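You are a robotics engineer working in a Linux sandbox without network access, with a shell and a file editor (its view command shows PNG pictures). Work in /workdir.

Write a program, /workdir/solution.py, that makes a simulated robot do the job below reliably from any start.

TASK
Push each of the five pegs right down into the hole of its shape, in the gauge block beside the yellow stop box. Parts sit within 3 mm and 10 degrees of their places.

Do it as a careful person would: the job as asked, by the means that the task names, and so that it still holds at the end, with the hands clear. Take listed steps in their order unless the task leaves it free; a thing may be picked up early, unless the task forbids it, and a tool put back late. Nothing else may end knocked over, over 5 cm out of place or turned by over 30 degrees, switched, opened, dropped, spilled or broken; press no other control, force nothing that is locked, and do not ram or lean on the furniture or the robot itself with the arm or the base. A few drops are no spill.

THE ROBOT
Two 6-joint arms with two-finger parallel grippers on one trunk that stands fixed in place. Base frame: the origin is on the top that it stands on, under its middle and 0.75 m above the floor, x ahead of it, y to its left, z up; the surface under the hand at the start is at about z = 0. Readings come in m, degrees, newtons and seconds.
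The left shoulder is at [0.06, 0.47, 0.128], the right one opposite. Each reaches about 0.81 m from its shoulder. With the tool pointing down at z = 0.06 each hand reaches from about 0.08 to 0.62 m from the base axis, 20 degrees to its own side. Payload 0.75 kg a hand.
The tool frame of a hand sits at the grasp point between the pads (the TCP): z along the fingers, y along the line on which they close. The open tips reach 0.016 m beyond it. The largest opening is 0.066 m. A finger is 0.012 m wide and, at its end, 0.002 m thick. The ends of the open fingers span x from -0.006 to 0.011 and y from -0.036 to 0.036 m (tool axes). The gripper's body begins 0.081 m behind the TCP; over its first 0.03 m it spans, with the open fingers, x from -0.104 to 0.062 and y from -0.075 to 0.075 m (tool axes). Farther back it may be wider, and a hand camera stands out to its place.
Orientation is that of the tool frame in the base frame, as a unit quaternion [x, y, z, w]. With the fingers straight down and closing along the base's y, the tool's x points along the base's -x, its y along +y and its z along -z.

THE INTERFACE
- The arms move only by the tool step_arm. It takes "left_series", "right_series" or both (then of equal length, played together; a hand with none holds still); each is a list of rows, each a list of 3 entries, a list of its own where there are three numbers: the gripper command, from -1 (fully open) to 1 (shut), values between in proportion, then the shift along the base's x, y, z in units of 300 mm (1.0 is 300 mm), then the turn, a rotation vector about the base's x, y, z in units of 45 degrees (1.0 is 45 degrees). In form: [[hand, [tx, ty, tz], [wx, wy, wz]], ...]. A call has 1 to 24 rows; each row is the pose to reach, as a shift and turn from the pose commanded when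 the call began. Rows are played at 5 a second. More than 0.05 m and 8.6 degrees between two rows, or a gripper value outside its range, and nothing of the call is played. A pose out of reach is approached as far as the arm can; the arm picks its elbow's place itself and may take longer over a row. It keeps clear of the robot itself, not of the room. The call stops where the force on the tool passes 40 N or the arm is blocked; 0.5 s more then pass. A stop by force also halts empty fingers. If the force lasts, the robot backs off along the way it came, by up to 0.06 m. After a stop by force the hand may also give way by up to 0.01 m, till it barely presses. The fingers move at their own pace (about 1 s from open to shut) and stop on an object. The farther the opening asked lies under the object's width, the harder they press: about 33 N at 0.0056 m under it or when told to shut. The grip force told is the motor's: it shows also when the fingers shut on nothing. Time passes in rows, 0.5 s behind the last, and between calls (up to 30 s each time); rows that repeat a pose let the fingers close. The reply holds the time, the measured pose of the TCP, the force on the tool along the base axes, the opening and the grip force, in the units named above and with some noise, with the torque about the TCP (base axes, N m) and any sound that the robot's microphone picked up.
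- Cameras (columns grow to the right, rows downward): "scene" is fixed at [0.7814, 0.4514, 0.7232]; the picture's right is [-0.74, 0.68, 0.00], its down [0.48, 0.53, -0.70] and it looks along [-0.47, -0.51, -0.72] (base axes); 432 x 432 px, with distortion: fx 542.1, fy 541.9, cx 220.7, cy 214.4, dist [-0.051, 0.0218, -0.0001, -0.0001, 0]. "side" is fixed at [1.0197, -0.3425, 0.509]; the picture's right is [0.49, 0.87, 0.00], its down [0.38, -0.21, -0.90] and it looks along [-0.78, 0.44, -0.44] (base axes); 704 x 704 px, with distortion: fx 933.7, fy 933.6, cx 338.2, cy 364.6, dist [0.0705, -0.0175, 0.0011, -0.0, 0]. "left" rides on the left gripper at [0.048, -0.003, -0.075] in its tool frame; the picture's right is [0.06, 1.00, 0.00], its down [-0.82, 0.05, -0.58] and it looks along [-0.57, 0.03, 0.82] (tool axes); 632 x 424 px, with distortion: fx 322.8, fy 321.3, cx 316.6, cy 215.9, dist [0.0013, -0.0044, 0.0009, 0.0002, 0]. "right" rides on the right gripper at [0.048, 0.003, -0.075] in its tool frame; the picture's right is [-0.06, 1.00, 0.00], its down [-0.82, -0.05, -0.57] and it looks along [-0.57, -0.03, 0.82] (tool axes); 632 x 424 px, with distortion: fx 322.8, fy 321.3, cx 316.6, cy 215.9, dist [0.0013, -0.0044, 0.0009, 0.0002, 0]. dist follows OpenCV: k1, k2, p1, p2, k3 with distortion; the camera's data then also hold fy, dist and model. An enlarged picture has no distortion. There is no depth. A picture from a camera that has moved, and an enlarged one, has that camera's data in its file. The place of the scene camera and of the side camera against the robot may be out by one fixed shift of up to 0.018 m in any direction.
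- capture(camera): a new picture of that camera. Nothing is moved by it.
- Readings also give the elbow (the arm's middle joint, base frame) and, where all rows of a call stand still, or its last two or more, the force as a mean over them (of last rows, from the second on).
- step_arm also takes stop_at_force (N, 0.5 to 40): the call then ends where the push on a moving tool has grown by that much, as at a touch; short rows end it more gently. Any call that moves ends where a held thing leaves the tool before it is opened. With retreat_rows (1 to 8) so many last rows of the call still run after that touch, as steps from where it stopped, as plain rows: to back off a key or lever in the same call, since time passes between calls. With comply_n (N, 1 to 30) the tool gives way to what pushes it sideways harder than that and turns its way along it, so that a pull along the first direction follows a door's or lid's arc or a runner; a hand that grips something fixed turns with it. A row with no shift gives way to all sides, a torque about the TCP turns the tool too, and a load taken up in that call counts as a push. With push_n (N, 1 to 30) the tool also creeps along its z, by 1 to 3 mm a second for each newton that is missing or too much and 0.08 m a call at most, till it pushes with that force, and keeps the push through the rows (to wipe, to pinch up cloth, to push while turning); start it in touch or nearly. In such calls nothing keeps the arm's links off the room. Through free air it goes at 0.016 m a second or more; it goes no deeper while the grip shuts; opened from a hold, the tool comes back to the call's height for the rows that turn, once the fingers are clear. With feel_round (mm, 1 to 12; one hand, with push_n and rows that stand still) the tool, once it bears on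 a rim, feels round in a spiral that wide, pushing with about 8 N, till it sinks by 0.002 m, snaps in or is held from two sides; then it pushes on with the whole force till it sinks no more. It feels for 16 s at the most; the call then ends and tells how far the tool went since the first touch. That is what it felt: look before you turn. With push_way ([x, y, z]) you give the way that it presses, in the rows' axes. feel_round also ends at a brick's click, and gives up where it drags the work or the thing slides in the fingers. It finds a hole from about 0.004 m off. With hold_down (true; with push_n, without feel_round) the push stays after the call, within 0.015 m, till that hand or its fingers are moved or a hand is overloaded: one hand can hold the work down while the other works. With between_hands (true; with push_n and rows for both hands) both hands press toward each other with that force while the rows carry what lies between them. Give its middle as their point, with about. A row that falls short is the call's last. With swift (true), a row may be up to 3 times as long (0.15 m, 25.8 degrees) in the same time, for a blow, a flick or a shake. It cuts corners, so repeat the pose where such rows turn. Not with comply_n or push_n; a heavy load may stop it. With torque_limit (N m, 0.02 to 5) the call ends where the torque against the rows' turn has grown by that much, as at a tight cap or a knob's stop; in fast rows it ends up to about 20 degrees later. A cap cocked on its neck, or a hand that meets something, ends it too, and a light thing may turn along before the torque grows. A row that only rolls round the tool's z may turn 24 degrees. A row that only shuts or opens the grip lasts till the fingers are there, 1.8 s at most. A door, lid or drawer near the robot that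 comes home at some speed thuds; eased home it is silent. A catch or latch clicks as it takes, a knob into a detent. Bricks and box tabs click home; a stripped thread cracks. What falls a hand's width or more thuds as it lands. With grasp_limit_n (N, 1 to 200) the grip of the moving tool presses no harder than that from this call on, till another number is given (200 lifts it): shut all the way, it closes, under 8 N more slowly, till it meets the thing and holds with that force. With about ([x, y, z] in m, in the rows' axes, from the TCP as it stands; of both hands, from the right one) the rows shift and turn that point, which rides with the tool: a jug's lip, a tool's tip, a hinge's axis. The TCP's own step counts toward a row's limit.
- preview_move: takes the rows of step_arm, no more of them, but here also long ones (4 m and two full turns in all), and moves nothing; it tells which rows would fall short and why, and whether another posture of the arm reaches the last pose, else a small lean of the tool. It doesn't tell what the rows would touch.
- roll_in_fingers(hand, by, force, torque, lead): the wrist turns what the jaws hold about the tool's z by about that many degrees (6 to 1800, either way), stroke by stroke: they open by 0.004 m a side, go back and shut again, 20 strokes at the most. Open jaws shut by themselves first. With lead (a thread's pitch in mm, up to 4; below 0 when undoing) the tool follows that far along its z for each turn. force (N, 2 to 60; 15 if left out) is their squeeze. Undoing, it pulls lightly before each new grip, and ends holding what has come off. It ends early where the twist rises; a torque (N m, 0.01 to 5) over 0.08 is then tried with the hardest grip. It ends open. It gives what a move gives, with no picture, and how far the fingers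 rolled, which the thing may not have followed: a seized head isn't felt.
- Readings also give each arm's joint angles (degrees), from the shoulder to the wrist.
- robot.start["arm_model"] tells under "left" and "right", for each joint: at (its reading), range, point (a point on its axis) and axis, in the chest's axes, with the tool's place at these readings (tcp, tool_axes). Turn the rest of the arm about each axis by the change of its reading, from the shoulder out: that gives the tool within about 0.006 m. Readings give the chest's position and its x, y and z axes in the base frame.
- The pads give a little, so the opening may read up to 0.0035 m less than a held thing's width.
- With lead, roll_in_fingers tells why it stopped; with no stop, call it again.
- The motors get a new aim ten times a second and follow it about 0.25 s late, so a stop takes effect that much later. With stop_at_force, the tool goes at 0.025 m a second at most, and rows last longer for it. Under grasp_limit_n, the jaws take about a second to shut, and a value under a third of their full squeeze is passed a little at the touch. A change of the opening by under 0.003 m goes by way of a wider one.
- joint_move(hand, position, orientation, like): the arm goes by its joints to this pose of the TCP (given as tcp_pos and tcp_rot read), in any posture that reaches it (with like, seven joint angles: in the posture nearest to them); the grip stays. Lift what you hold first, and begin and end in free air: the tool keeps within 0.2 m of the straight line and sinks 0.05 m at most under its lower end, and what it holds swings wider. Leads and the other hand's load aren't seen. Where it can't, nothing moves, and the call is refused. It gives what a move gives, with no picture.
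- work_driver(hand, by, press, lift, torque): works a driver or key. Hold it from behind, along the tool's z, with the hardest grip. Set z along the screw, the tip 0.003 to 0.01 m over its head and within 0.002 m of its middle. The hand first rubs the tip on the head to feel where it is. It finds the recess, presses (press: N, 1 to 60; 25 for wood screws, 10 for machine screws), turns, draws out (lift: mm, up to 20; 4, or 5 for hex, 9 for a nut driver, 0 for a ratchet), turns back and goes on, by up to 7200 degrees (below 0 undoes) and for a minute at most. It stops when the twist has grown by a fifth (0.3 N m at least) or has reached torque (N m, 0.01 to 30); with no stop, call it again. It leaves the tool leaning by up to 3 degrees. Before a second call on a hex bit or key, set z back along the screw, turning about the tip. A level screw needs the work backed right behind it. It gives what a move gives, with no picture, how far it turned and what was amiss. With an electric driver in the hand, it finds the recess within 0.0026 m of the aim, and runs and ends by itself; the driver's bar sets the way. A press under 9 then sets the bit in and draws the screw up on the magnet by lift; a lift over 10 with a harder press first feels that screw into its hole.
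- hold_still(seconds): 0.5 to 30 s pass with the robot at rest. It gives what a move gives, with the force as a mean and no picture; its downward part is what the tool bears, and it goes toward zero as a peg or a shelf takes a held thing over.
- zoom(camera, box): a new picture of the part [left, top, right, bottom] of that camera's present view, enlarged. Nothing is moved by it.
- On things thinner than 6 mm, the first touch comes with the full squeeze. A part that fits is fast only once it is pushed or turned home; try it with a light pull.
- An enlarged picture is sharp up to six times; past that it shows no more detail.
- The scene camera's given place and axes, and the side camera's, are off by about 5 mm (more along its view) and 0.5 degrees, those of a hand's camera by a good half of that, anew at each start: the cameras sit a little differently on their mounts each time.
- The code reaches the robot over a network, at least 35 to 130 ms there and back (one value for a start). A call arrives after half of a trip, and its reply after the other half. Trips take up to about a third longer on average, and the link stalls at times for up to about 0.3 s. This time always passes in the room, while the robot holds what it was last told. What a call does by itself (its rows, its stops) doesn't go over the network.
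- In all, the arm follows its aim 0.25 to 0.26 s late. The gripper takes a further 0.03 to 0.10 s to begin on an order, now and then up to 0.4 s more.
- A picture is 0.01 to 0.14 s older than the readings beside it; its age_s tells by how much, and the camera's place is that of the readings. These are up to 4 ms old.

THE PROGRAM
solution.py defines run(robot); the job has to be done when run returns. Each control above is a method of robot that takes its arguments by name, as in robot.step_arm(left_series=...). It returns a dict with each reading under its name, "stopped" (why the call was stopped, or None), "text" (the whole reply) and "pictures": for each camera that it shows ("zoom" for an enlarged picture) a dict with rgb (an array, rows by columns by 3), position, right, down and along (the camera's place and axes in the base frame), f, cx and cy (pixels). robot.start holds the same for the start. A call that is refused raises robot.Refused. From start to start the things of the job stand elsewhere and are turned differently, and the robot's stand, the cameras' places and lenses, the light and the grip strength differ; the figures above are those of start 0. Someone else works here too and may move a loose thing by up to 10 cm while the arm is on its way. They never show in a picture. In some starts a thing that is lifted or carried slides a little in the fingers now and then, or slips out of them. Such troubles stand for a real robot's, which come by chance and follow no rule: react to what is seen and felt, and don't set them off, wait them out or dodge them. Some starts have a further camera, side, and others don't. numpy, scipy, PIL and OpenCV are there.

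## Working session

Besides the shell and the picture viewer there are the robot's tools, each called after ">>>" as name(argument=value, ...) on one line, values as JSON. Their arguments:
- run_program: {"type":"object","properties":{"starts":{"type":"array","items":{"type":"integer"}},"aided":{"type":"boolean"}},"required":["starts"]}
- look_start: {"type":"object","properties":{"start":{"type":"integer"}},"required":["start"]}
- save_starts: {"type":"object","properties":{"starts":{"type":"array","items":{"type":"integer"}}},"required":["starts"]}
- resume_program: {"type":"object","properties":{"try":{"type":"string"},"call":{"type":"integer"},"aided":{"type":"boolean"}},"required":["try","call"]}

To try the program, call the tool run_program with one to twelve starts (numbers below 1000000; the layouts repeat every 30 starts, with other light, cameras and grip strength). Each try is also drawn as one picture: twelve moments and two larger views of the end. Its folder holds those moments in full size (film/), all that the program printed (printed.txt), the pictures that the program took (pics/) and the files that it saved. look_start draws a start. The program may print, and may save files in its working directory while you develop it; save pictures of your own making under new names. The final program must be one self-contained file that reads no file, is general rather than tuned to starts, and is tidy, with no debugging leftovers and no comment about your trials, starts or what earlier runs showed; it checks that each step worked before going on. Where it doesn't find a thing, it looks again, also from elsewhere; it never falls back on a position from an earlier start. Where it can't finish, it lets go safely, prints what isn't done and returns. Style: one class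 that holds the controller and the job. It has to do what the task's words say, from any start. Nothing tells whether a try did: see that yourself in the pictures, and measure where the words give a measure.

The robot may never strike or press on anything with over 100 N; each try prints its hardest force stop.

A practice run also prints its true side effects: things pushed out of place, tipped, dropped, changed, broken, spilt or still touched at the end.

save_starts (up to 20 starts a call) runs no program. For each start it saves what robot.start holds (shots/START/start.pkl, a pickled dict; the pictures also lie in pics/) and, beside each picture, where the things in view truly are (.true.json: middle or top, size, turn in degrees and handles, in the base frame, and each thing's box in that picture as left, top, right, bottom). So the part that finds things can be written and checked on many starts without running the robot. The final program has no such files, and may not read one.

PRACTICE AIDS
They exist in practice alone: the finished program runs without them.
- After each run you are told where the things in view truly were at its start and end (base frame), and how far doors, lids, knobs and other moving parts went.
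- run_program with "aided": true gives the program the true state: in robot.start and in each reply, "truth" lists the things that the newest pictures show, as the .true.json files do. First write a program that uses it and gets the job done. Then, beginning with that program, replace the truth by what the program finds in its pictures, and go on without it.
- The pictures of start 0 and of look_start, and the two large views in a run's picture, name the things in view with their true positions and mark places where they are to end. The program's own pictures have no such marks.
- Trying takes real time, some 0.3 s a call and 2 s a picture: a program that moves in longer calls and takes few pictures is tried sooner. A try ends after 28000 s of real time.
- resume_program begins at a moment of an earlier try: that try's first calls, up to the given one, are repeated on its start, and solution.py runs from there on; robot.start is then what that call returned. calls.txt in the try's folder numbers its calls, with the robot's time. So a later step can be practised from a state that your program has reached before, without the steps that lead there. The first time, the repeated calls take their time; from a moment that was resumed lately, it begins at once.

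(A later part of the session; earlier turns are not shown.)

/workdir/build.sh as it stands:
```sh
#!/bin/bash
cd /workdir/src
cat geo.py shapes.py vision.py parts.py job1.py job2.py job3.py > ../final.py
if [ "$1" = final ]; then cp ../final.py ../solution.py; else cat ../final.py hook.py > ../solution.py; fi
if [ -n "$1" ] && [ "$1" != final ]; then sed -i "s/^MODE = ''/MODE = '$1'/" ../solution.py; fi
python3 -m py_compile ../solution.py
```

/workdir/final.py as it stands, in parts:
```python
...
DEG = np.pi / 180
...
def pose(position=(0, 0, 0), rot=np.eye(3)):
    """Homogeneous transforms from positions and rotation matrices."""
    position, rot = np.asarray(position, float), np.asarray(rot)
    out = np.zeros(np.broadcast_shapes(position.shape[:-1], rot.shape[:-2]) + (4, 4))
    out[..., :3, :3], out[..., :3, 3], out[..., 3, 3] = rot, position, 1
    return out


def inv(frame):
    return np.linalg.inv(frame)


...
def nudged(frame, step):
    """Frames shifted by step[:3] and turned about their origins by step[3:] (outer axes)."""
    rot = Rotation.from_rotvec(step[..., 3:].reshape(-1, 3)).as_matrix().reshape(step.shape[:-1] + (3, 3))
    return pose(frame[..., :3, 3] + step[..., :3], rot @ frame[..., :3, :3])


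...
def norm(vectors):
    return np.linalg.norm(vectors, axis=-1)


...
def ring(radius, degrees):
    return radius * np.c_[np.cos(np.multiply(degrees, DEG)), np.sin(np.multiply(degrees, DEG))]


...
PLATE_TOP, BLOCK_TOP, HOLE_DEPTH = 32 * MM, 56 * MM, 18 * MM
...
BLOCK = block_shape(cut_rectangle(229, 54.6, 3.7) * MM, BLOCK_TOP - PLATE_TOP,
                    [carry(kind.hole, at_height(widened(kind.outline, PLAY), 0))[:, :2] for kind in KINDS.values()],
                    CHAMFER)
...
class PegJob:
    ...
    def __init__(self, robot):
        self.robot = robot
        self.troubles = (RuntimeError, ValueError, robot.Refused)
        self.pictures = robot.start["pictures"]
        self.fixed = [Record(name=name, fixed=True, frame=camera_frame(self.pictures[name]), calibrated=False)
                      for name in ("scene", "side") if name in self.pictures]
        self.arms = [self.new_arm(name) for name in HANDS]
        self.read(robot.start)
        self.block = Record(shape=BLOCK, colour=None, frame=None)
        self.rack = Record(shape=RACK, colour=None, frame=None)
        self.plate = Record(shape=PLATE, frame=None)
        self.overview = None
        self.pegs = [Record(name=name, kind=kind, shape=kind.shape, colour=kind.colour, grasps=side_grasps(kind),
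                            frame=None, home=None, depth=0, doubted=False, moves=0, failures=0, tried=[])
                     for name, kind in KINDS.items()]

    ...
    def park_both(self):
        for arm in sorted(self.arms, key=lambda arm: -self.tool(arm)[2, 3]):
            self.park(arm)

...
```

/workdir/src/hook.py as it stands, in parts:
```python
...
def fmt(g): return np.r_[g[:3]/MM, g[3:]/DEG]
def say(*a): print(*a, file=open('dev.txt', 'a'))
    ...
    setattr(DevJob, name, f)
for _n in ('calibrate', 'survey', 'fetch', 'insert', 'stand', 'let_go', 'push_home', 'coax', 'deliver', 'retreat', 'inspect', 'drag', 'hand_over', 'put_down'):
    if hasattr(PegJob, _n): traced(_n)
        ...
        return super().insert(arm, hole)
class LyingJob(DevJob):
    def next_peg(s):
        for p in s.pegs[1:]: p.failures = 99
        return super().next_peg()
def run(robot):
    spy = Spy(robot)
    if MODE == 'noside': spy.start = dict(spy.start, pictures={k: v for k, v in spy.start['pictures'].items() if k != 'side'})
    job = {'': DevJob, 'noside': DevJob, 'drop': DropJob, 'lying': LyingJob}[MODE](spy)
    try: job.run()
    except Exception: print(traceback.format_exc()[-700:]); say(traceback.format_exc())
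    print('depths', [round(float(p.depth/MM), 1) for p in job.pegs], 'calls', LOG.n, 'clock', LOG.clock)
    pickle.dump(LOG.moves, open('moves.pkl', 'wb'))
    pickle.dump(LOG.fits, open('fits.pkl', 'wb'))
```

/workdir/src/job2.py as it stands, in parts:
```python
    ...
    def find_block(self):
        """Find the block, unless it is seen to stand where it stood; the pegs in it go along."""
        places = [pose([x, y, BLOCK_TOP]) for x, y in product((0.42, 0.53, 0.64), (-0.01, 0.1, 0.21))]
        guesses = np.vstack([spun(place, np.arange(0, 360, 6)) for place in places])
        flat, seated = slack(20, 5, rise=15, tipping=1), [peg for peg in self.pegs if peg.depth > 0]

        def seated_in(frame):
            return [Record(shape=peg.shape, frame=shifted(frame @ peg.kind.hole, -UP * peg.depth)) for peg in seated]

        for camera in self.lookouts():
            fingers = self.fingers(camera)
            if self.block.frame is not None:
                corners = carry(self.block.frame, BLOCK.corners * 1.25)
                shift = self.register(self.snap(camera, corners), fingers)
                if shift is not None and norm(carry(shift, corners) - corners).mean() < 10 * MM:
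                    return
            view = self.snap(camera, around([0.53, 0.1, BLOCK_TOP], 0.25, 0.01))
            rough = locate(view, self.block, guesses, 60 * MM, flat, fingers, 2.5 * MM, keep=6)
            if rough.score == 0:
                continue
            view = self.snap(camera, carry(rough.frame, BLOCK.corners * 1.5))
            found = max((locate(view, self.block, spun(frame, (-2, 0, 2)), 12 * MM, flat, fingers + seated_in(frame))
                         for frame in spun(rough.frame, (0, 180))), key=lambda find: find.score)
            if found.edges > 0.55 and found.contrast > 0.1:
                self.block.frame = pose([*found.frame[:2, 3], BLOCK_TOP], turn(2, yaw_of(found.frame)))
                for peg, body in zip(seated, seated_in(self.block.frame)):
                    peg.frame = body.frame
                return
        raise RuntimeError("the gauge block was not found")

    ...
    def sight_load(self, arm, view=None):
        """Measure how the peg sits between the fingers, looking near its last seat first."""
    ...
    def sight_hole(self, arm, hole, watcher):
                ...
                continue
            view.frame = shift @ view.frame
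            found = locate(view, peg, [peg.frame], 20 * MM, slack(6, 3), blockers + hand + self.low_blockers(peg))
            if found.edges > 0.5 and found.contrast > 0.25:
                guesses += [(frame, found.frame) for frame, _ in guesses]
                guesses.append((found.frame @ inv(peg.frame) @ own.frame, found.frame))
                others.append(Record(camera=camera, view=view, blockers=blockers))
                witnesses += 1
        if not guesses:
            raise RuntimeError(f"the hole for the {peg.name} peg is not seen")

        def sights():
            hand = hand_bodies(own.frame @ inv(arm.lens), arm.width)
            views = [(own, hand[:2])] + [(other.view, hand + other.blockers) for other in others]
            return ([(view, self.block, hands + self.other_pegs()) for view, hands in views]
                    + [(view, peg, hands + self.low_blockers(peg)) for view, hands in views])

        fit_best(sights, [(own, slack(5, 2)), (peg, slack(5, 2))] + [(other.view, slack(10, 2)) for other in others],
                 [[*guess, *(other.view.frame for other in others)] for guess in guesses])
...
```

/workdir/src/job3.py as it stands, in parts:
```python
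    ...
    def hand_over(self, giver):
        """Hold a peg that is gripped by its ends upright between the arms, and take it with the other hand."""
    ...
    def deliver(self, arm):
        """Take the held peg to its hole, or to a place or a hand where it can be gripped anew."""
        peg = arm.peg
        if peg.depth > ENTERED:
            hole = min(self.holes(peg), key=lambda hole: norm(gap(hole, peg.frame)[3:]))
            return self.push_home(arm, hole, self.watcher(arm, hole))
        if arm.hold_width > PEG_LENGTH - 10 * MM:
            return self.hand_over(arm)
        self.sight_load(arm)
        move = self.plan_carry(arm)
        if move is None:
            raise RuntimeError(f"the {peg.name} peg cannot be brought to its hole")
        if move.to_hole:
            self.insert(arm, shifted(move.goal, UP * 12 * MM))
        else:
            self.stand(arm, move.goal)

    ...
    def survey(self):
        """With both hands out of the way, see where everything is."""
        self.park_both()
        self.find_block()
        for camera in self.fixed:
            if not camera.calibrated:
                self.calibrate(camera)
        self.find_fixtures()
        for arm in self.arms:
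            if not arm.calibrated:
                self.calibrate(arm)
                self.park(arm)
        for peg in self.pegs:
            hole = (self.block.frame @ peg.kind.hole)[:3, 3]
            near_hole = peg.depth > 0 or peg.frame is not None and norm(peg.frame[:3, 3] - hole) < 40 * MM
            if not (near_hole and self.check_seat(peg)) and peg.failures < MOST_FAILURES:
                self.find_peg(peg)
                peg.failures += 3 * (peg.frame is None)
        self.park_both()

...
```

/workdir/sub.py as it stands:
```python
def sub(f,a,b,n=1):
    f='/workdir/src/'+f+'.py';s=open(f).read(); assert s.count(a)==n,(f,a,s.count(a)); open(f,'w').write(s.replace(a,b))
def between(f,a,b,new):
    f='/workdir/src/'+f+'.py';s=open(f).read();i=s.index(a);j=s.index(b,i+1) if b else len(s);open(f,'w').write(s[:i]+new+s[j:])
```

```bash
cd /workdir && cat > e10.py <<'E'
from sub import *
sub('job1', "self.block = Record(shape=BLOCK, colour=None, frame=None)", "self.block = Record(shape=BLOCK, colour=None, frame=None, doubted=False)")
sub('job2', '''        if not guesses:
            raise RuntimeError(f"the hole''', '''        if not guesses:
            self.block.doubted = True
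            raise RuntimeError(f"the hole''')
sub('job2', '''        places = [pose([x, y, BLOCK_TOP]) for x, y in product((0.42''', '''        self.park_both()
        self.block.doubted = False
        places = [pose([x, y, BLOCK_TOP]) for x, y in product((0.42''')
sub('job3', '''        """With both hands out of the way, see where everything is."""
        self.park_both()
''', '''        """With both hands out of the way, see where everything is."""
''')
sub('job3', '''            return self.hand_over(arm)
        self.sight_load(arm)
''', '''            return self.hand_over(arm)
        if self.block.doubted:
            self.find_block()
        self.sight_load(arm)
''')
sub('hook', "class LyingJob", '''class MovedJob(DevJob):
    """believes things to be elsewhere, as if someone had moved them"""
    count = 0
    def fetch(s, peg):
        if not hasattr(s, 'rng'): s.rng = np.random.default_rng(int(abs(s.robot.start['left_tcp_pos'][0]) * 1e4))
        s.count += 1
        by = np.r_[ring(s.rng.uniform(0.015, 0.1), [s.rng.uniform(0, 360)])[0], 0, 0, 0, s.rng.uniform(-25, 25) * DEG]
        if s.count in (1, 5) and peg.depth == 0:
            peg.frame = nudged(peg.frame, by); say(' FAKE peg', fmt(by))
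        if s.count == 3:
            if norm(nudged(s.block.frame, by)[:2, 3]) > 0.58: by[:2] *= -1
            m = nudged(s.block.frame, by) @ inv(s.block.frame); say(' FAKE block', fmt(by))
            s.block.frame = m @ s.block.frame
            for p in s.pegs:
                if p.depth > 0: p.frame = m @ p.frame
        return super().fetch(peg)
class LyingJob''')
sub('hook', "'noside': DevJob,", "'noside': DevJob, 'moved': MovedJob,")
sub('hook', "('calibrate', 'survey',", "('calibrate', 'find_block', 'survey',")
E
python3 e10.py; ./build.sh moved; sed -n '/def survey/,/def next_peg/p' src/job3.py
```

```text
    def survey(self):
        """With both hands out of the way, see where everything is."""
        self.find_block()
        for camera in self.fixed:
            if not camera.calibrated:
                self.calibrate(camera)
        self.find_fixtures()
        for arm in self.arms:
            if not arm.calibrated:
                self.calibrate(arm)
                self.park(arm)
        for peg in self.pegs:
            hole = (self.block.frame @ peg.kind.hole)[:3, 3]
            near_hole = peg.depth > 0 or peg.frame is not None and norm(peg.frame[:3, 3] - hole) < 40 * MM
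            if not (near_hole and self.check_seat(peg)) and peg.failures < MOST_FAILURES:
                self.find_peg(peg)
                peg.failures += 3 * (peg.frame is None)
        self.park_both()

    def next_peg(self):
```

```bash
cd /workdir && cat > e11.py <<'E'
from sub import *
sub('job2', '''        self.park_both()
        self.block.doubted = False
''', '''        self.block.doubted = False
''')
sub('job3', '''see where everything is."""
''', '''see where everything is."""
        self.park_both()
''')
sub('job3', '''        if self.block.doubted:
''', '''        if self.block.doubted:
            self.park_both()
''')
E
python3 e11.py; ./build.sh moved; grep -n "^MODE" solution.py
```

```text
1672:MODE = 'moved'
```

>>> run_program(starts=[871,904,938,971,1006])

```text
start 871: the program ran to its end; ended at 605 s after 346 calls; force stops 0; side effects: none; picture: runs/018_start871/film.png
truly, at the start (base frame, m): gauge block middle [0.44, 0.099, 0.044], turned 132.0 degrees; triangular peg middle [0.277, -0.106, 0.028], turned -55.0 degrees; square peg middle [0.207, 0.096, 0.028], turned -126.0 degrees; hexagonal peg middle [0.174, -0.196, 0.028], turned -128.0 degrees; half-round peg middle [0.164, 0.01, 0.028], turned 39.0 degrees; flat peg middle [0.23, -0.05, 0.032], turned -90.0 degrees; yellow box stop release knob middle [0.415, 0.35, 0.124], turned to -0.0 degrees (shut 0.0, open 40.0); yellow stop box middle [0.415, 0.357, 0.073], turned -90.0 degrees; peg rack middle [0.23, -0.05, 0.007], turned -90.0 degrees; black practice cube middle [0.231, 0.335, 0.018], turned -89.0 degrees; yellow practice cube middle [0.231, 0.373, 0.018], turned -91.0 degrees; cube tray middle [0.212, 0.335, 0.008], turned -90.0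 degrees; blue practice cube middle [0.193, 0.335, 0.018], turned -90.0 degrees; green practice cube middle [0.193, 0.297, 0.018], turned -88.0 degrees; red practice cube middle [0.193, 0.373, 0.018], turned -92.0 degrees; thumb screw middle [0.225, 0.448, 0.015], turned -90.0 degrees
truly, at the end (base frame, m): gauge block middle [0.44, 0.099, 0.044], turned 132.0 degrees; triangular peg middle [0.498, 0.038, 0.066], turned -68.0 degrees; square peg middle [0.47, 0.066, 0.066], turned -103.0 degrees; hexagonal peg middle [0.441, 0.099, 0.066], turned -87.0 degrees; half-round peg middle [0.411, 0.132, 0.066], turned -158.0 degrees; flat peg middle [0.381, 0.164, 0.066], turned -103.0 degrees; yellow box stop release knob middle [0.415, 0.35, 0.124], turned to -0.0 degrees (shut 0.0, open 40.0); thumb screw middle [0.225, 0.484, 0.015], turned -90.0 degrees; thumb screw middle [0.225, 0.52, 0.015], turned -90.0 degrees; thumb screw middle [0.225, 0.448, 0.015], turned -90.0 degrees; yellow practice cube middle [0.231, 0.373, 0.018], turned -91.0 degrees; yellow stop box middle [0.415, 0.357, 0.073], turned -90.0 degrees; red practice cube middle [0.193, 0.373, 0.018], turned -92.0 degrees; black practice cube middle [0.231, 0.335, 0.018], turned -89.0 degrees; blue practice cube middle [0.193, 0.335, 0.018], turned -90.0 degrees; cube tray middle [0.212, 0.335, 0.008], turned -90.0 degrees
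truly, parts that move: yellow box stop release knob turns from 0 (shut) to 40 (open) degrees: -0 at the start, -0 to -0 on the way, -0 at the end; yellow box stop button slides from 0 (shut) to 5 (open) mm: -0 at the start, -0 to -0 on the way, -0 at the end; laptop lid turns from 0 (shut) to 113 (open) degrees: 113.1 at the start, 113.1 to 113.1 on the way, 113.1 at the end; laptop power key slides from 0 (shut) to 1 (open) mm: -0 at the start, -0 to -0 on the way, -0 at the end; turntable disc turns from 0 (shut) to 360 (open) degrees: 0 at the start, 0 to 0 on the way, 0 at the end; turntable power switch turns from 0 (shut) to 60 (open) degrees: 0 at the start, 0 to 0 on the way, 0 at the end; turntable mode switch turns from 0 (shut) to 60 (open) degrees: 0 at the start, 0 to 0 on the way, 0 at the end; turntable speed switch turns from 0 (shut) to 60 (open) degrees: 0 at the start, 0 to 0 on the way, 0 at the end
Trouble: the triangular peg is not where it was
Trouble: the hole for the square peg is not seen
Trouble: the half-round peg is not where it was
All five pegs are right down.
depths [19.3, 17.7, 17.6, 17.6, 17.9] calls 346 clock 600.6

start 904: the program ran to its end; ended at 665 s after 401 calls; force stops 0; side effects: none; picture: runs/018_start904/film.png
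truly, at the start (base frame, m): gauge block middle [0.523, 0.083, 0.044], turned -124.0 degrees; triangular peg middle [0.235, -0.094, 0.028], turned -127.0 degrees; square peg middle [0.335, 0.08, 0.028], turned 64.0 degrees; hexagonal peg middle [0.334, -0.165, 0.028], turned 140.0 degrees; half-round peg middle [0.28, 0.0, 0.032], turned -90.0 degrees; flat peg middle [0.28, -0.05, 0.032], turned -90.0 degrees; yellow box stop release knob middle [0.465, 0.327, 0.124], turned to -0.0 degrees (shut 0.0, open 40.0); yellow box stop button middle [0.465, 0.327, 0.112], slid to -0.0 (shut 0.0, open 0.005); yellow stop box middle [0.465, 0.334, 0.073], turned -89.0 degrees; peg rack middle [0.28, -0.05, 0.007], turned -90.0 degrees; black practice cube middle [0.281, 0.335, 0.018], turned -89.0 degrees; green practice cube middle [0.243, 0.297, 0.018], turned -88.0 degrees; blue practice cube middle [0.243, 0.335, 0.018], turned -90.0 degrees; yellow practice cube middle [0.281, 0.373, 0.018], turned -91.0 degrees; cube tray middle [0.262, 0.335, 0.008], turned -90.0 degrees; red practice cube middle [0.243, 0.373, 0.018], turned -92.0 degrees
truly, at the end (base frame, m): gauge block middle [0.523, 0.083, 0.044], turned -124.0 degrees; triangular peg middle [0.572, 0.16, 0.066], turned -84.0 degrees; square peg middle [0.548, 0.12, 0.066], turned 1.0 degrees; hexagonal peg middle [0.523, 0.083, 0.066], turned 136.0 degrees; half-round peg middle [0.499, 0.046, 0.066], turned -53.0 degrees; flat peg middle [0.474, 0.01, 0.066], turned -179.0 degrees; thumb screw middle [0.275, 0.484, 0.015], turned -90.0 degrees; thumb screw middle [0.275, 0.52, 0.015], turned -90.0 degrees; thumb screw middle [0.275, 0.448, 0.015], turned -90.0 degrees; yellow practice cube middle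 [0.281, 0.373, 0.018], turned -91.0 degrees; red practice cube middle [0.243, 0.373, 0.018], turned -92.0 degrees; yellow box stop release knob middle [0.465, 0.327, 0.124], turned to -0.0 degrees (shut 0.0, open 40.0); black practice cube middle [0.281, 0.335, 0.018], turned -89.0 degrees; blue practice cube middle [0.243, 0.335, 0.018], turned -90.0 degrees; yellow box stop button middle [0.465, 0.327, 0.112], slid to -0.0 (shut 0.0, open 0.005); cube tray middle [0.262, 0.335, 0.008], turned -90.0 degrees
truly, parts that move: yellow box stop release knob turns from 0 (shut) to 40 (open) degrees: -0 at the start, -0 to -0 on the way, -0 at the end; yellow box stop button slides from 0 (shut) to 5 (open) mm: -0 at the start, -0 to -0 on the way, -0 at the end; laptop lid turns from 0 (shut) to 113 (open) degrees: 113.1 at the start, 113.1 to 113.1 on the way, 113.1 at the end; laptop power key slides from 0 (shut) to 1 (open) mm: -0 at the start, -0 to -0 on the way, -0 at the end; laptop enter key slides from 0 (shut) to 1 (open) mm: -0 at the start, -0 to -0 on the way, -0 at the end; mouse wheel turns from 0 (shut) to 360 (open) degrees: -0 at the start, -0 to -0 on the way, -0 at the end
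Trouble: the flat peg is not where it was
Trouble: the hole for the half-round peg is not seen
Trouble: the hexagonal peg is not where it was
All five pegs are right down.
depths [20.6, 18.9, 18.6, 17.9, 18.1] calls 401 clock 661.2

start 938: the program ran to its end; ended at 685 s after 410 calls; force stops 0; side effects: none; picture: runs/018_start938/film.png
truly, at the start (base frame, m): gauge block middle [0.506, 0.141, 0.044], turned -166.0 degrees; triangular peg middle [0.209, -0.122, 0.028], turned 37.0 degrees; square peg middle [0.227, 0.08, 0.028], turned -53.0 degrees; hexagonal peg middle [0.285, -0.198, 0.028], turned 158.0 degrees; half-round peg middle [0.222, 0.008, 0.028], turned 131.0 degrees; flat peg middle [0.282, -0.03, 0.032], turned -91.0 degrees; yellow box stop release knob middle [0.428, 0.34, 0.124], turned to -0.0 degrees (shut 0.0, open 40.0); peg rack middle [0.282, -0.03, 0.007], turned -91.0 degrees; yellow box stop button middle [0.428, 0.34, 0.112], slid to -0.0 (shut 0.0, open 0.005); hex key middle [0.245, 0.19, 0.003], turned -86.0 degrees; green practice cube middle [0.243, 0.297, 0.018], turned -88.0 degrees; yellow stop box middle [0.428, 0.347, 0.073], turned -90.0 degrees; black practice cube middle [0.281, 0.335, 0.018], turned -89.0 degrees; blue practice cube middle [0.243, 0.335, 0.018], turned -90.0 degrees; cube tray middle [0.262, 0.335, 0.008], turned -90.0 degrees; yellow practice cube middle [0.281, 0.373, 0.018], turned -91.0 degrees
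truly, at the end (base frame, m): gauge block middle [0.506, 0.141, 0.044], turned -166.0 degrees; triangular peg middle [0.594, 0.158, 0.066], turned 114.0 degrees; square peg middle [0.549, 0.152, 0.066], turned -41.0 degrees; hexagonal peg middle [0.506, 0.141, 0.066], turned -148.0 degrees; half-round peg middle [0.464, 0.13, 0.066], turned -96.0 degrees; flat peg middle [0.421, 0.12, 0.066], turned -41.0 degrees; thumb screw middle [0.275, 0.484, 0.015], turned -90.0 degrees; thumb screw middle [0.275, 0.52, 0.015], turned -90.0 degrees; thumb screw middle [0.275, 0.448, 0.015], turned -90.0 degrees; yellow box stop release knob middle [0.428, 0.34, 0.124], turned to -0.0 degrees (shut 0.0, open 40.0); yellow box stop button middle [0.428, 0.34, 0.112], slid to -0.0 (shut 0.0, open 0.005); yellow practice cube middle [0.281, 0.373, 0.018], turned -91.0 degrees; red practice cube middle [0.243, 0.373, 0.018], turned -92.0 degrees; black practice cube middle [0.281, 0.335, 0.018], turned -89.0 degrees; yellow stop box middle [0.428, 0.347, 0.073], turned -90.0 degrees; blue practice cube middle [0.243, 0.335, 0.018], turned -90.0 degrees
truly, parts that move: yellow box stop release knob turns from 0 (shut) to 40 (open) degrees: -0 at the start, -0 to -0 on the way, -0 at the end; yellow box stop button slides from 0 (shut) to 5 (open) mm: -0 at the start, -0 to -0 on the way, -0 at the end; laptop lid turns from 0 (shut) to 113 (open) degrees: 113.1 at the start, 113.1 to 113.1 on the way, 113.1 at the end; turntable disc turns from 0 (shut) to 360 (open) degrees: 0 at the start, 0 to 0 on the way, 0 at the end; laptop enter key slides from 0 (shut) to 1 (open) mm: -0 at the start, -0 to -0 on the way, -0 at the end; laptop power key slides from 0 (shut) to 1 (open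) mm: -0 at the start, -0 to -0 on the way, -0 at the end; mouse wheel turns from 0 (shut) to 360 (open) degrees: -0 at the start, -0 to -0 on the way, -0 at the end
Trouble: the triangular peg is not where it was
Trouble: the hole for the square peg is not seen
Trouble: the half-round peg may have been moved
Trouble: the left arm was stopped: stopped in row 16 (left hand): the held thing left the tool; the commanded pose is now the measured one
All five pegs are right down.
depths [17.4, 19.1, 17.7, 18.2, 17.9] calls 410 clock 677.1

start 971: the program ran to its end; ended at 646 s after 403 calls; force stops 0; side effects: none; picture: runs/018_start971/film.png
truly, at the start (base frame, m): gauge block middle [0.542, 0.074, 0.044], turned -20.0 degrees; triangular peg middle [0.28, -0.096, 0.032], turned -90.0 degrees; square peg middle [0.222, 0.1, 0.028], turned 20.0 degrees; hexagonal peg middle [0.305, -0.21, 0.028], turned 93.0 degrees; half-round peg middle [0.321, 0.053, 0.028], turned 34.0 degrees; flat peg middle [0.28, -0.05, 0.032], turned -90.0 degrees; yellow box stop release knob middle [0.448, 0.303, 0.124], turned to -0.0 degrees (shut 0.0, open 40.0); yellow box stop button middle [0.448, 0.303, 0.112], slid to -0.0 (shut 0.0, open 0.005); peg rack middle [0.28, -0.05, 0.007], turned -90.0 degrees; hex key middle [0.245, 0.19, 0.003], turned -86.0 degrees; yellow stop box middle [0.448, 0.31, 0.073], turned -85.0 degrees; green practice cube middle [0.243, 0.297, 0.018], turned -88.0 degrees; black practice cube middle [0.281, 0.335, 0.018], turned -89.0 degrees; blue practice cube middle [0.243, 0.335, 0.018], turned -90.0 degrees; cube tray middle [0.262, 0.335, 0.008], turned -90.0 degrees; yellow practice cube middle [0.281, 0.373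, 0.018], turned -91.0 degrees
truly, at the end (base frame, m): gauge block middle [0.542, 0.074, 0.044], turned -20.0 degrees; triangular peg middle [0.461, 0.107, 0.066], turned -100.0 degrees; square peg middle [0.501, 0.088, 0.066], turned 16.0 degrees; hexagonal peg middle [0.542, 0.073, 0.066], turned 121.0 degrees; half-round peg middle [0.584, 0.059, 0.066], turned 51.0 degrees; flat peg middle [0.625, 0.044, 0.066], turned -76.0 degrees; thumb screw middle [0.275, 0.484, 0.015], turned -90.0 degrees; thumb screw middle [0.275, 0.52, 0.015], turned -90.0 degrees; thumb screw middle [0.275, 0.448, 0.015], turned -90.0 degrees; yellow practice cube middle [0.281, 0.373, 0.018], turned -91.0 degrees; red practice cube middle [0.243, 0.373, 0.018], turned -92.0 degrees; black practice cube middle [0.281, 0.335, 0.018], turned -89.0 degrees; blue practice cube middle [0.243, 0.335, 0.018], turned -90.0 degrees; yellow box stop release knob middle [0.448, 0.303, 0.124], turned to -0.0 degrees (shut 0.0, open 40.0); yellow box stop button middle [0.448, 0.303, 0.112], slid to -0.0 (shut 0.0, open 0.005); cube tray middle [0.262, 0.335, 0.008], turned -90.0 degrees
truly, parts that move: yellow box stop release knob turns from 0 (shut) to 40 (open) degrees: -0 at the start, -0 to -0 on the way, -0 at the end; yellow box stop button slides from 0 (shut) to 5 (open) mm: -0 at the start, -0 to -0 on the way, -0 at the end; laptop lid turns from 0 (shut) to 113 (open) degrees: 113.1 at the start, 113.1 to 113.1 on the way, 113.1 at the end; turntable power switch turns from 0 (shut) to 60 (open) degrees: 0 at the start, 0 to 0 on the way, 0 at the end; turntable disc turns from 0 (shut) to 360 (open) degrees: 0 at the start, 0 to 0 on the way, 0 at the end; laptop power key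 slides from 0 (shut) to 1 (open) mm: -0 at the start, -0 to -0 on the way, -0 at the end; mouse wheel turns from 0 (shut) to 360 (open) degrees: -0 at the start, -0 to -0 on the way, -0 at the end
Trouble: the flat peg is not where it was
Trouble: the hexagonal peg is not where it was
Trouble: the hexagonal peg may have been moved
All five pegs are right down.
depths [18.2, 17.9, 18.6, 18.2, 18.2] calls 403 clock 638.5

start 1006: the program ran to its end; ended at 872 s after 492 calls; force stops 0; side effects: none; picture: runs/018_start1006/film.png
truly, at the start (base frame, m): gauge block middle [0.596, 0.091, 0.044], turned 164.0 degrees; triangular peg middle [0.219, -0.098, 0.028], turned 67.0 degrees; square peg middle [0.224, 0.031, 0.028], turned 93.0 degrees; hexagonal peg middle [0.229, -0.195, 0.028], turned -18.0 degrees; half-round peg middle [0.244, -0.012, 0.028], turned -34.0 degrees; flat peg middle [0.28, -0.05, 0.032], turned -90.0 degrees; yellow box stop release knob middle [0.423, 0.304, 0.124], turned to -0.0 degrees (shut 0.0, open 40.0); yellow box stop button middle [0.423, 0.304, 0.112], slid to -0.0 (shut 0.0, open 0.005); yellow stop box middle [0.423, 0.311, 0.073], turned -86.0 degrees; peg rack middle [0.28, -0.05, 0.007], turned -90.0 degrees; green practice cube middle [0.243, 0.297, 0.018], turned -88.0 degrees; black practice cube middle [0.281, 0.335, 0.018], turned -89.0 degrees; hex key middle [0.245, 0.19, 0.003], turned -86.0 degrees; blue practice cube middle [0.243, 0.335, 0.018], turned -90.0 degrees; cube tray middle [0.262, 0.335, 0.008], turned -90.0 degrees; yellow practice cube middle [0.281, 0.373, 0.018], turned -91.0 degrees
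truly, at the end (base frame, m): gauge block middle [0.596, 0.091, 0.044], turned 164.0 degrees; triangular peg middle [0.68, 0.062, 0.066], turned 84.0 degrees; square peg middle [0.639, 0.078, 0.066], turned 108.0 degrees; hexagonal peg middle [0.596, 0.091, 0.066], turned 63.0 degrees; half-round peg middle [0.554, 0.103, 0.066], turned -127.0 degrees; flat peg middle [0.512, 0.115, 0.066], turned -71.0 degrees; thumb screw middle [0.275, 0.484, 0.015], turned -90.0 degrees; thumb screw middle [0.275, 0.52, 0.015], turned -90.0 degrees; thumb screw middle [0.275, 0.448, 0.015], turned -90.0 degrees; yellow practice cube middle [0.281, 0.373, 0.018], turned -91.0 degrees; red practice cube middle [0.243, 0.373, 0.018], turned -92.0 degrees; yellow box stop release knob middle [0.423, 0.304, 0.124], turned to -0.0 degrees (shut 0.0, open 40.0); yellow box stop button middle [0.423, 0.304, 0.112], slid to -0.0 (shut 0.0, open 0.005); black practice cube middle [0.281, 0.335, 0.018], turned -89.0 degrees; blue practice cube middle [0.243, 0.335, 0.018], turned -90.0 degrees; cube tray middle [0.262, 0.335, 0.008], turned -90.0 degrees
truly, parts that move: yellow box stop release knob turns from 0 (shut) to 40 (open) degrees: -0 at the start, -0 to -0 on the way, -0 at the end; yellow box stop button slides from 0 (shut) to 5 (open) mm: -0 at the start, -0 to -0 on the way, -0 at the end; turntable power switch turns from 0 (shut) to 60 (open) degrees: 0 at the start, 0 to 0 on the way, 0 at the end; laptop lid turns from 0 (shut) to 113 (open) degrees: 113.1 at the start, 113.1 to 113.1 on the way, 113.1 at the end; turntable disc turns from 0 (shut) to 360 (open) degrees: 0 at the start, 0 to 0 on the way, 0 at the end; turntable mode switch turns from 0 (shut) to 60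 (open) degrees: 0 at the start, 0 to 0 on the way, 0 at the end; turntable speed switch turns from 0 (shut) to 60 (open) degrees: 0 at the start, 0 to 0 on the way, 0 at the end; laptop enter key slides from 0 (shut) to 1 (open) mm: -0 at the start, -0 to -0 on the way, -0 at the end
Trouble: the triangular peg may have been moved
Trouble: the hole for the triangular peg is not seen
Trouble: the hole for the triangular peg is not seen
Trouble: the square peg is not where it was
All five pegs are right down.
depths [17.6, 18.2, 17.8, 18.5, 17.6] calls 492 clock 865.5
```

```bash
cd /workdir && d=runs/018_start1006; grep -v "^   mv\|FOUND" $d/dev.txt | sed -n '/FAKE block/,/> push_home/p' | cut -c1-150 | grep -v "loc .* \(squar\|hexag\|half-\|flat\|rack\)" | head -120
```

```text
 FAKE block [ -5.4 -60.3   0.    0.    0.  -17.8]
 > fetch 69 146.6 triangular
 PLAN triangular right direct cost 4.8 tilt 60 w 25 [676. -20.  44.] 0.1s
 TAKE 69 triangular right cost 4.8 w 25 lean 0 tool z [-0.3, 0.81, -0.5] [441.  49.  60.]
    loc 72 trian e0.94 c0.92 n94 [ 7.3 -2.3  1.8  0.7 -0.6 -0.6] 0.3s
    loc 74 trian e0.93 c0.94 n115 [ 0.2 -1.  -0.1  0.  -0.1 -0.9] 0.3s
    loc 82 trian e0.95 c0.90 n101 [ 0.6  0.1 -0.4  0.5  0.2 -0.3] 0.3s
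 GRIP 84 w 23.5
    loc 86 trian e0.94 c0.99 n88 [-0.3  0.1  0.1 -0.3 -0.2  0.5] 0.2s
 > deliver 86 175.6 right
    loc 87 trian e0.93 c0.99 n88 [-0.   0.  -0.  -0.2 -0.   0.1] 0.2s
 PLAN triangular right direct cost 1.4 tilt 60 w 24 [676. -20.  44.] 0.0s
 > insert 87 175.6 right
    loc 90 trian e0.94 c1.00 n90 [-0.  -0.  -0.2  0.1 -0.7  0. ] 0.2s
    loc 90 block e0.00 c0.00 n0 [0. 0. 0. 0. 0. 0.] 0.2s
    loc 91 block e0.27 c0.06 n126 [  6.9  25.  -25.7   0.    0.1   6. ] 0.4s
    loc 92 block e0.31 c0.02 n94 [29.7  2.1  8.5 -0.2  0.  -5.4] 0.6s
    loc 93 block e0.26 c-0.04 n212 [ -9.   19.4 -22.2  -0.4  -0.3  -4.1] 0.6s
 TROUBLE 93 the hole for the triangular peg is not seen
 > retreat 93 186.1 left
 > retreat 93 186.1 right
 > deliver 95 191.4 right
 > find_block 98 202.0
    loc 99 block e0.26 c0.05 n523 [-5.8 21.8 -1.4 -1.   1.8 -1. ] 0.9s
    loc 100 block e0.93 c0.54 n524 [ 5.5 61.1 -1.1 -0.1 -0.  18. ] 3.1s
    loc 101 block e0.91 c0.66 n524 [ 5.8 60.6 -0.9 -0.1 -0.3 17.7] 0.8s
    loc 101 block e0.48 c0.39 n524 [   6.    60.4   -1.9   -0.2    0.5 -162.3] 0.8s
    loc 102 trian e0.90 c1.00 n88 [ 0.   0.2 -0.   0.5  0.1 -0.2] 0.2s
 PLAN triangular right staged cost 18.1 tilt 60 w 24 [500. -10.  32.] 12.8s
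 > stand 102 202.0 right
    loc 105 trian e0.93 c1.00 n90 [ 0.2 -0.2  0.1  0.3 -0.3 -0.7] 0.2s
 > let_go 107 231.2 right
 > survey 111 238.5
 > find_block 113 244.9
    loc 114 block e0.90 c0.64 n524 [ 0.6  0.1 -1.6  1.  -0.8 -0.1] 0.9s
    loc 116 trian e0.88 c0.97 n152 [ 1.6  0.4 -0.3 -0.9 -0.1 -1. ] 0.7s
 > fetch 120 244.9 triangular
 PLAN triangular left direct cost 12.4 tilt 60 w 28 [693.  65.  44.] 0.1s
 TAKE 120 triangular left cost 12.4 w 28 lean 0 tool z [0.87, -0.02, -0.49] [502.  -6.  60.]
    loc 123 trian e0.91 c1.00 n111 [ 1.2 -5.6  4.5 -0.8  0.2  1. ] 0.4s
    loc 126 trian e0.91 c0.98 n120 [-0.8 -0.3 -0.4 -0.1 -0.6 -0.2] 0.3s
    loc 129 trian e0.89 c1.00 n109 [-0.7  0.7 -0.2  0.3 -0.2 -1.1] 0.3s
 GRIP 135 w 27.2
    loc 137 trian e0.85 c0.98 n107 [0.  0.8 0.1 0.1 0.4 2. ] 0.2s
 > deliver 137 274.6 left
    loc 138 trian e0.84 c0.98 n107 [ 0.  -0.   0.  -0.  -0.1  0. ] 0.2s
 PLAN triangular left direct cost 8.3 tilt 60 w 27 [693.  65.  44.] 0.0s
 > insert 138 274.6 left
    loc 141 trian e0.88 c0.94 n107 [-0.1  0.1 -0.3  0.2  0.7 -0.6] 0.3s
    loc 141 block e0.00 c0.00 n0 [0. 0. 0. 0. 0. 0.] 0.1s
    loc 142 block e0.86 c0.29 n224 [-3.8 -2.6 -0.8 -0.1 -0.4  0.3] 0.5s
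    loc 142 trian e0.90 c1.00 n82 [ 2.   1.8  3.2 -0.5 -0.4  1.4] 0.3s
    loc 143 block e0.85 c0.54 n216 [-1.6 -0.8  2.5 -0.1 -0.2 -0.4] 0.7s
    loc 143 trian e0.78 c0.88 n99 [ 2.4  3.1  0.9 -1.  -0.8  0.6] 0.4s
    joint 141 blo e0.00 n0 | 142 blo e0.84 n228 | 143 blo e0.82 n249 | 141 tri e0.88 n108 | 142 tri e0.93 n79 | 143 tri e0.82 n102
    joint 141 blo e0.00 n0 | 142 blo e0.84 n228 | 143 blo e0.82 n249 | 141 tri e0.88 n107 | 142 tri e0.93 n79 | 143 tri e0.83 n102
    joint 141 blo e0.00 n0 | 142 blo e0.84 n227 | 143 blo e0.82 n253 | 141 tri e0.88 n105 | 142 tri e0.92 n81 | 143 tri e0.78 n109
  TIP [ 2.7  2.5 47.7 -0.5 -0.4  0.3] held [0.3 0.  0.  0.7 0.3 0.1]
    loc 146 trian e0.88 c0.97 n107 [-0.   0.   0.   0.2  0.4  0.2] 0.2s
    loc 146 block e0.62 c0.42 n58 [-1.4  3.4 20.2 -1.6  0.5 -2.1] 0.3s
    loc 147 block e0.85 c0.26 n210 [ 0.3  1.5 -0.5 -0.2 -0.3 -0.3] 0.5s
    loc 147 trian e0.85 c0.95 n97 [ 0.5 -0.1  0.1 -0.2 -0.  -0.2] 0.3s
    joint 146 blo e0.64 n47 | 147 blo e0.88 n156 | 146 tri e0.83 n76 | 147 tri e0.32 n59
    joint 146 blo e0.42 n93 | 147 blo e0.84 n213 | 146 tri e0.31 n129 | 147 tri e0.63 n101
    joint 146 blo e0.00 n0 | 147 blo e0.85 n213 | 146 tri e0.88 n107 | 147 tri e0.86 n96
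  TIP [ 1.  -0.3 -4.1  2.7  0.3  1.1] held [ 1.1 -0.1 -1.1  0.8  1.4  0.1]
    loc 153 trian e0.89 c0.98 n107 [ 1.1 -0.7  0.2 -0.3 -0.5  0.2] 0.2s
    loc 153 block e0.71 c0.43 n57 [-0.1  0.6  5.  -1.1 -0.8  0.1] 0.2s
    loc 154 block e0.87 c0.23 n148 [-0.  -1.1  0.7 -0.1  0.1  0.2] 0.4s
    loc 154 trian e0.88 c1.00 n49 [ 4.   8.7 14.9 -0.7 -0.6  1.5] 0.2s
    joint 153 blo e0.62 n41 | 154 blo e0.89 n137 | 153 tri e0.85 n78 | 154 tri e0.27 n60
    joint 153 blo e0.42 n94 | 154 blo e0.84 n196 | 153 tri e0.23 n124 | 154 tri e0.80 n40
    joint 153 blo e0.00 n0 | 154 blo e0.84 n196 | 153 tri e0.89 n107 | 154 tri e0.81 n74
  TIP [ 0.9 -0.5 -3.6  1.  -0.3  0.1] held [ 0.7 -0.  -0.5  0.7  0.7  0.1]
    loc 161 trian e0.85 c0.97 n73 [ 0.3 -0.3  0.1  0.2  0.4 -0. ] 0.3s
    loc 161 block e0.36 c-0.09 n84 [-13.  -14.4  23.9   1.8  -1.7   5. ] 0.3s
    loc 162 block e0.83 c0.27 n127 [-0.9 -1.8  0.9 -0.1  0.4  0.8] 0.4s
    loc 162 trian e0.54 c0.24 n45 [ 2.8  6.6 15.6  0.3  0.9  0.4] 0.2s
    loc 163 block e0.93 c0.72 n31 [ 0.1  0.4 -0.5  0.3 -0.9 -0.8] 0.6s
    loc 164 block e0.89 c0.43 n152 [-0.6 -0.3 -0.1 -0.1  0.1  0.3] 0.5s
    loc 164 trian e0.45 c0.28 n108 [ 0.1  1.8 19.5  1.2 -2.9 -0.1] 0.3s
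 TROUBLE 164 the hole for the triangular peg is not seen
 > retreat 164 310.7 right
 > retreat 164 310.7 left
 > deliver 166 317.1 left
 > find_block 168 326.9
    loc 169 block e0.90 c0.68 n421 [ 0.3  0.  -1.1  0.9 -0.7 -0. ] 0.7s
    loc 170 trian e0.82 c1.00 n107 [-0.2  0.3  0.1  0.2 -0.6 -0.3] 0.2s
 PLAN triangular left direct cost 12.7 tilt 60 w 27 [693.  65.  44.] 0.0s
 > insert 170 326.9 left
    loc 173 trian e0.85 c0.97 n107 [-0.1 -0.1  0.1  0.2  0.4  0.2] 0.3s
    loc 173 block e0.00 c0.00 n0 [0. 0. 0. 0. 0. 0.] 0.1s
    loc 174 block e0.82 c0.28 n257 [-0.3 -0.2  0.1  0.1 -0.3 -0.6] 0.5s
    loc 174 trian e0.68 c0.38 n43 [ 3.4  6.  18.2 -0.7 -1.4  0.3] 0.3s
    loc 175 block e0.86 c0.55 n203 [-1.5 -0.8  2.3 -0.  -0.3 -0.3] 0.6s
    loc 175 trian e0.64 c0.62 n90 [ 9.5  7.8  4.3 -0.3  0.6 -0.2] 0.4s
    joint 173 blo e0.00 n0 | 174 blo e0.83 n266 | 175 blo e0.83 n272 | 173 tri e0.85 n111 | 174 tri e0.92 n60 | 175 tri e0.75 n113
    joint 173 blo e0.00 n0 | 174 blo e0.77 n285 | 175 blo e0.83 n270 | 173 tri e0.16 n91 | 174 tri e0.45 n68 | 175 tri e0.81 n80
    joint 173 blo e0.00 n0 | 174 blo e0.77 n285 | 175 blo e0.83 n275 | 173 tri e0.83 n113 | 174 tri e0.33 n60 | 175 tri e0.80 n103
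  TIP [-3.7 -0.8 67.3 -3.  -0.5 -0.4] held [-0.1 -0.2 -0.1 -0.1  0.6 -0.2]
    loc 179 trian e0.88 c0.99 n107 [ 0.1  0.   0.  -0.  -0.3 -0. ] 0.2s
    loc 179 block e0.70 c0.43 n54 [-1.1  1.1 17.7 -1.3 -0.2 -1.1] 0.3s
    loc 180 block e0.85 c0.23 n244 [-0.5 -0.6  0.5 -0.1  0.2  0.5] 0.5s
    loc 180 trian e0.89 c0.95 n80 [ 0.7  0.3  0.4  0.  -0.2 -0.1] 0.3s
    joint 179 blo e0.67 n45 | 180 blo e0.89 n186 | 179 tri e0.84 n78 | 180 tri e0.48 n58
    joint 179 blo e0.44 n93 | 180 blo e0.84 n245 | 179 tri e0.27 n132 | 180 tri e0.66 n89
    joint 179 blo e0.00 n0 | 180 blo e0.85 n245 | 179 tri e0.88 n107 | 180 tri e0.90 n80
  TIP [ 0.9 -0.6 -3.4  0.7 -0.5  1. ] held [-0.  -0.2 -0.1 -0.1 -0.1 -0.3]
    loc 184 trian e0.89 c0.98 n107 [ 0.2 -0.   0.1  0.3  0.2 -0. ] 0.2s
    loc 184 block e0.66 c0.44 n38 [-1.  -2.1  4.5  0.5 -0.7  1.5] 0.2s
    loc 185 block e0.90 c0.21 n182 [-0.3  0.3  0.   0.  -0.  -0.2] 0.5s
    loc 185 trian e0.82 c0.82 n45 [ 3.4  3.4 16.4  0.  -0.5  1.1] 0.3s
    loc 186 block e0.91 c0.78 n82 [-0.1 -0.1 -0.1  0.3 -0.6 -0.5] 0.6s
    loc 186 trian e0.65 c0.65 n103 [ 8.2  2.4  3.9 -2.2  1.2 -1.1] 0.3s
    joint 184 blo e0.00 n0 | 185 blo e0.90 n232 | 186 blo e0.82 n131 | 184 tri e0.88 n113 | 185 tri e0.87 n64 | 186 tri e0.73 n110
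    joint 184 blo e0.00 n0 | 185 blo e0.89 n225 | 186 blo e0.76 n126 | 184 tri e0.38 n90 | 185 tri e0.32 n66 | 186 tri e0.79 n79
    joint 184 blo e0.00 n0 | 185 blo e0.89 n215 | 186 blo e0.82 n162 | 184 tri e0.89 n107 | 185 tri e0.19 n62 | 186 tri e0.80 n108
  TIP [-0.8 -0.8 21.4 -1.1  0.6 -0.3] held [-0.1 -0.1  0.  -0.1  0.5 -0.1]
    loc 193 trian e0.86 c0.98 n80 [-0.1 -0.   0.1  0.   0.2  0.3] 0.2s
    loc 193 block e0.33 c0.12 n99 [-8.7 -6.5 32.1 -1.3  0.4 -1.2] 0.3s
```

```bash
cd /workdir && cat > t39.py <<'E'
import glob,re,numpy as np
tot=0
for run in sorted(glob.glob('runs/01[45678]_*/dev.txt')):
    G=[]
    for l in open(run):
        if l.startswith('    joint'): G.append((l.strip(),np.array(re.findall(r'e([\d.]+) n(\d+)',l),float)))
        elif l.startswith('  TIP'):
            if len(G)>1:
                tot+=1
                old=[g[:,0].sum() for _,g in G];new=[((g[:,0]-.5)*g[:,1]).sum() for _,g in G];sq=[((g[:,0]-.5)*g[:,1]**.5).sum() for _,g in G]
                a,b,c=np.argmax(old),np.argmax(new),np.argmax(sq)
                for tag,k in (('new',b),('sq',c)):
                    if k!=a and np.abs(G[a][1][:,0]-G[k][1][:,0]).max()>.2:
                        print(run[5:-8],tag,l.strip()[:40]);print('   old',G[a][0][6:]);print('   '+tag,G[k][0][6:])
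            G=[]
        elif not l.startswith('    loc'): G=[]
print(tot)
E
python3 t39.py
```

```text
014_start58 new TIP [  4.8   0.9 -20.1   0.1  -1.7  -2.3
   old 220 blo e0.41 n89 | 221 blo e0.55 n52 | 220 hal e0.86 n52 | 221 hal e0.83 n59
   new 220 blo e0.73 n83 | 221 blo e0.47 n70 | 220 hal e0.44 n41 | 221 hal e0.73 n87
014_start64 new TIP [-0.7  0.3 -8.5  1.   0.3 -0.4] held
   old 231 blo e0.85 n141 | 232 blo e0.81 n264 | 231 hal e0.82 n75 | 232 hal e0.85 n27
   new 231 blo e0.86 n153 | 232 blo e0.82 n278 | 231 hal e0.81 n64 | 232 hal e0.60 n44
015_start284 new TIP [-0.1 -0.4 -9.6  0.7  0.5  1.2] held
   old 115 blo e0.89 n33 | 116 blo e0.82 n257 | 115 squ e0.71 n64 | 116 squ e0.90 n50
   new 115 blo e0.90 n35 | 116 blo e0.82 n244 | 115 squ e0.90 n65 | 116 squ e0.67 n68
015_start284 sq TIP [-0.1 -0.4 -9.6  0.7  0.5  1.2] held
   old 115 blo e0.89 n33 | 116 blo e0.82 n257 | 115 squ e0.71 n64 | 116 squ e0.90 n50
   sq 115 blo e0.90 n35 | 116 blo e0.82 n244 | 115 squ e0.90 n65 | 116 squ e0.67 n68
015_start315 new TIP [ 0.7  0.5 -1.2  0.1 -1.6  0.5] held
   old 311 blo e0.66 n111 | 312 blo e0.80 n40 | 311 hex e0.77 n93 | 312 hex e0.86 n62
   new 311 blo e0.88 n129 | 312 blo e0.00 n0 | 311 hex e0.80 n87 | 312 hex e0.87 n73
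015_start315 sq TIP [ 0.7  0.5 -1.2  0.1 -1.6  0.5] held
   old 311 blo e0.66 n111 | 312 blo e0.80 n40 | 311 hex e0.77 n93 | 312 hex e0.86 n62
   sq 311 blo e0.88 n129 | 312 blo e0.00 n0 | 311 hex e0.80 n87 | 312 hex e0.87 n73
016_start534 new TIP [ 0.4 -1.1 -0.4  0.7  0.8  0.7] held
   old 262 blo e0.72 n41 | 263 blo e0.90 n120 | 262 tri e0.90 n62 | 263 tri e0.63 n95
   new 262 blo e0.00 n0 | 263 blo e0.89 n125 | 262 tri e0.94 n91 | 263 tri e0.91 n121
016_start534 sq TIP [ 0.4 -1.1 -0.4  0.7  0.8  0.7] held
   old 262 blo e0.72 n41 | 263 blo e0.90 n120 | 262 tri e0.90 n62 | 263 tri e0.63 n95
   sq 262 blo e0.00 n0 | 263 blo e0.89 n125 | 262 tri e0.94 n91 | 263 tri e0.91 n121
017_start747 new TIP [-0.5  1.  -8.   1.9 -0.1  0.6] held
   old 272 blo e0.67 n42 | 273 blo e0.85 n105 | 274 blo e0.73 n78 | 272 squ e0.84 n57 | 273 squ e0.89 n63 | 274 squ e0.62 n38
   new 272 blo e0.71 n39 | 273 blo e0.86 n109 | 274 blo e0.73 n83 | 272 squ e0.81 n79 | 273 squ e0.86 n72 | 274 squ e0.00 n0
018_start1006 new TIP [ 1.  -0.3 -4.1  2.7  0.3  1.1] held
   old 146 blo e0.64 n47 | 147 blo e0.88 n156 | 146 tri e0.83 n76 | 147 tri e0.32 n59
   new 146 blo e0.00 n0 | 147 blo e0.85 n213 | 146 tri e0.88 n107 | 147 tri e0.86 n96
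018_start1006 sq TIP [ 1.  -0.3 -4.1  2.7  0.3  1.1] held
   old 146 blo e0.64 n47 | 147 blo e0.88 n156 | 146 tri e0.83 n76 | 147 tri e0.32 n59
   sq 146 blo e0.00 n0 | 147 blo e0.85 n213 | 146 tri e0.88 n107 | 147 tri e0.86 n96
018_start1006 new TIP [ 0.9 -0.5 -3.6  1.  -0.3  0.1] held
   old 153 blo e0.62 n41 | 154 blo e0.89 n137 | 153 tri e0.85 n78 | 154 tri e0.27 n60
   new 153 blo e0.00 n0 | 154 blo e0.84 n196 | 153 tri e0.89 n107 | 154 tri e0.81 n74
018_start1006 sq TIP [ 0.9 -0.5 -3.6  1.  -0.3  0.1] held
   old 153 blo e0.62 n41 | 154 blo e0.89 n137 | 153 tri e0.85 n78 | 154 tri e0.27 n60
   sq 153 blo e0.00 n0 | 154 blo e0.84 n196 | 153 tri e0.89 n107 | 154 tri e0.81 n74
018_start1006 new TIP [ 0.9 -0.6 -3.4  0.7 -0.5  1. ] held
   old 179 blo e0.67 n45 | 180 blo e0.89 n186 | 179 tri e0.84 n78 | 180 tri e0.48 n58
   new 179 blo e0.00 n0 | 180 blo e0.85 n245 | 179 tri e0.88 n107 | 180 tri e0.90 n80
018_start1006 sq TIP [ 0.9 -0.6 -3.4  0.7 -0.5  1. ] held
   old 179 blo e0.67 n45 | 180 blo e0.89 n186 | 179 tri e0.84 n78 | 180 tri e0.48 n58
   sq 179 blo e0.00 n0 | 180 blo e0.85 n245 | 179 tri e0.88 n107 | 180 tri e0.90 n80
018_start904 new TIP [ 0.3 -0.2 -6.8  2.  -0.2  0. ] held
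   old 254 blo e0.79 n54 | 255 blo e0.69 n156 | 254 hex e0.60 n83 | 255 hex e0.74 n73
   new 254 blo e0.83 n59 | 255 blo e0.65 n177 | 254 hex e0.83 n84 | 255 hex e0.47 n72
827
```

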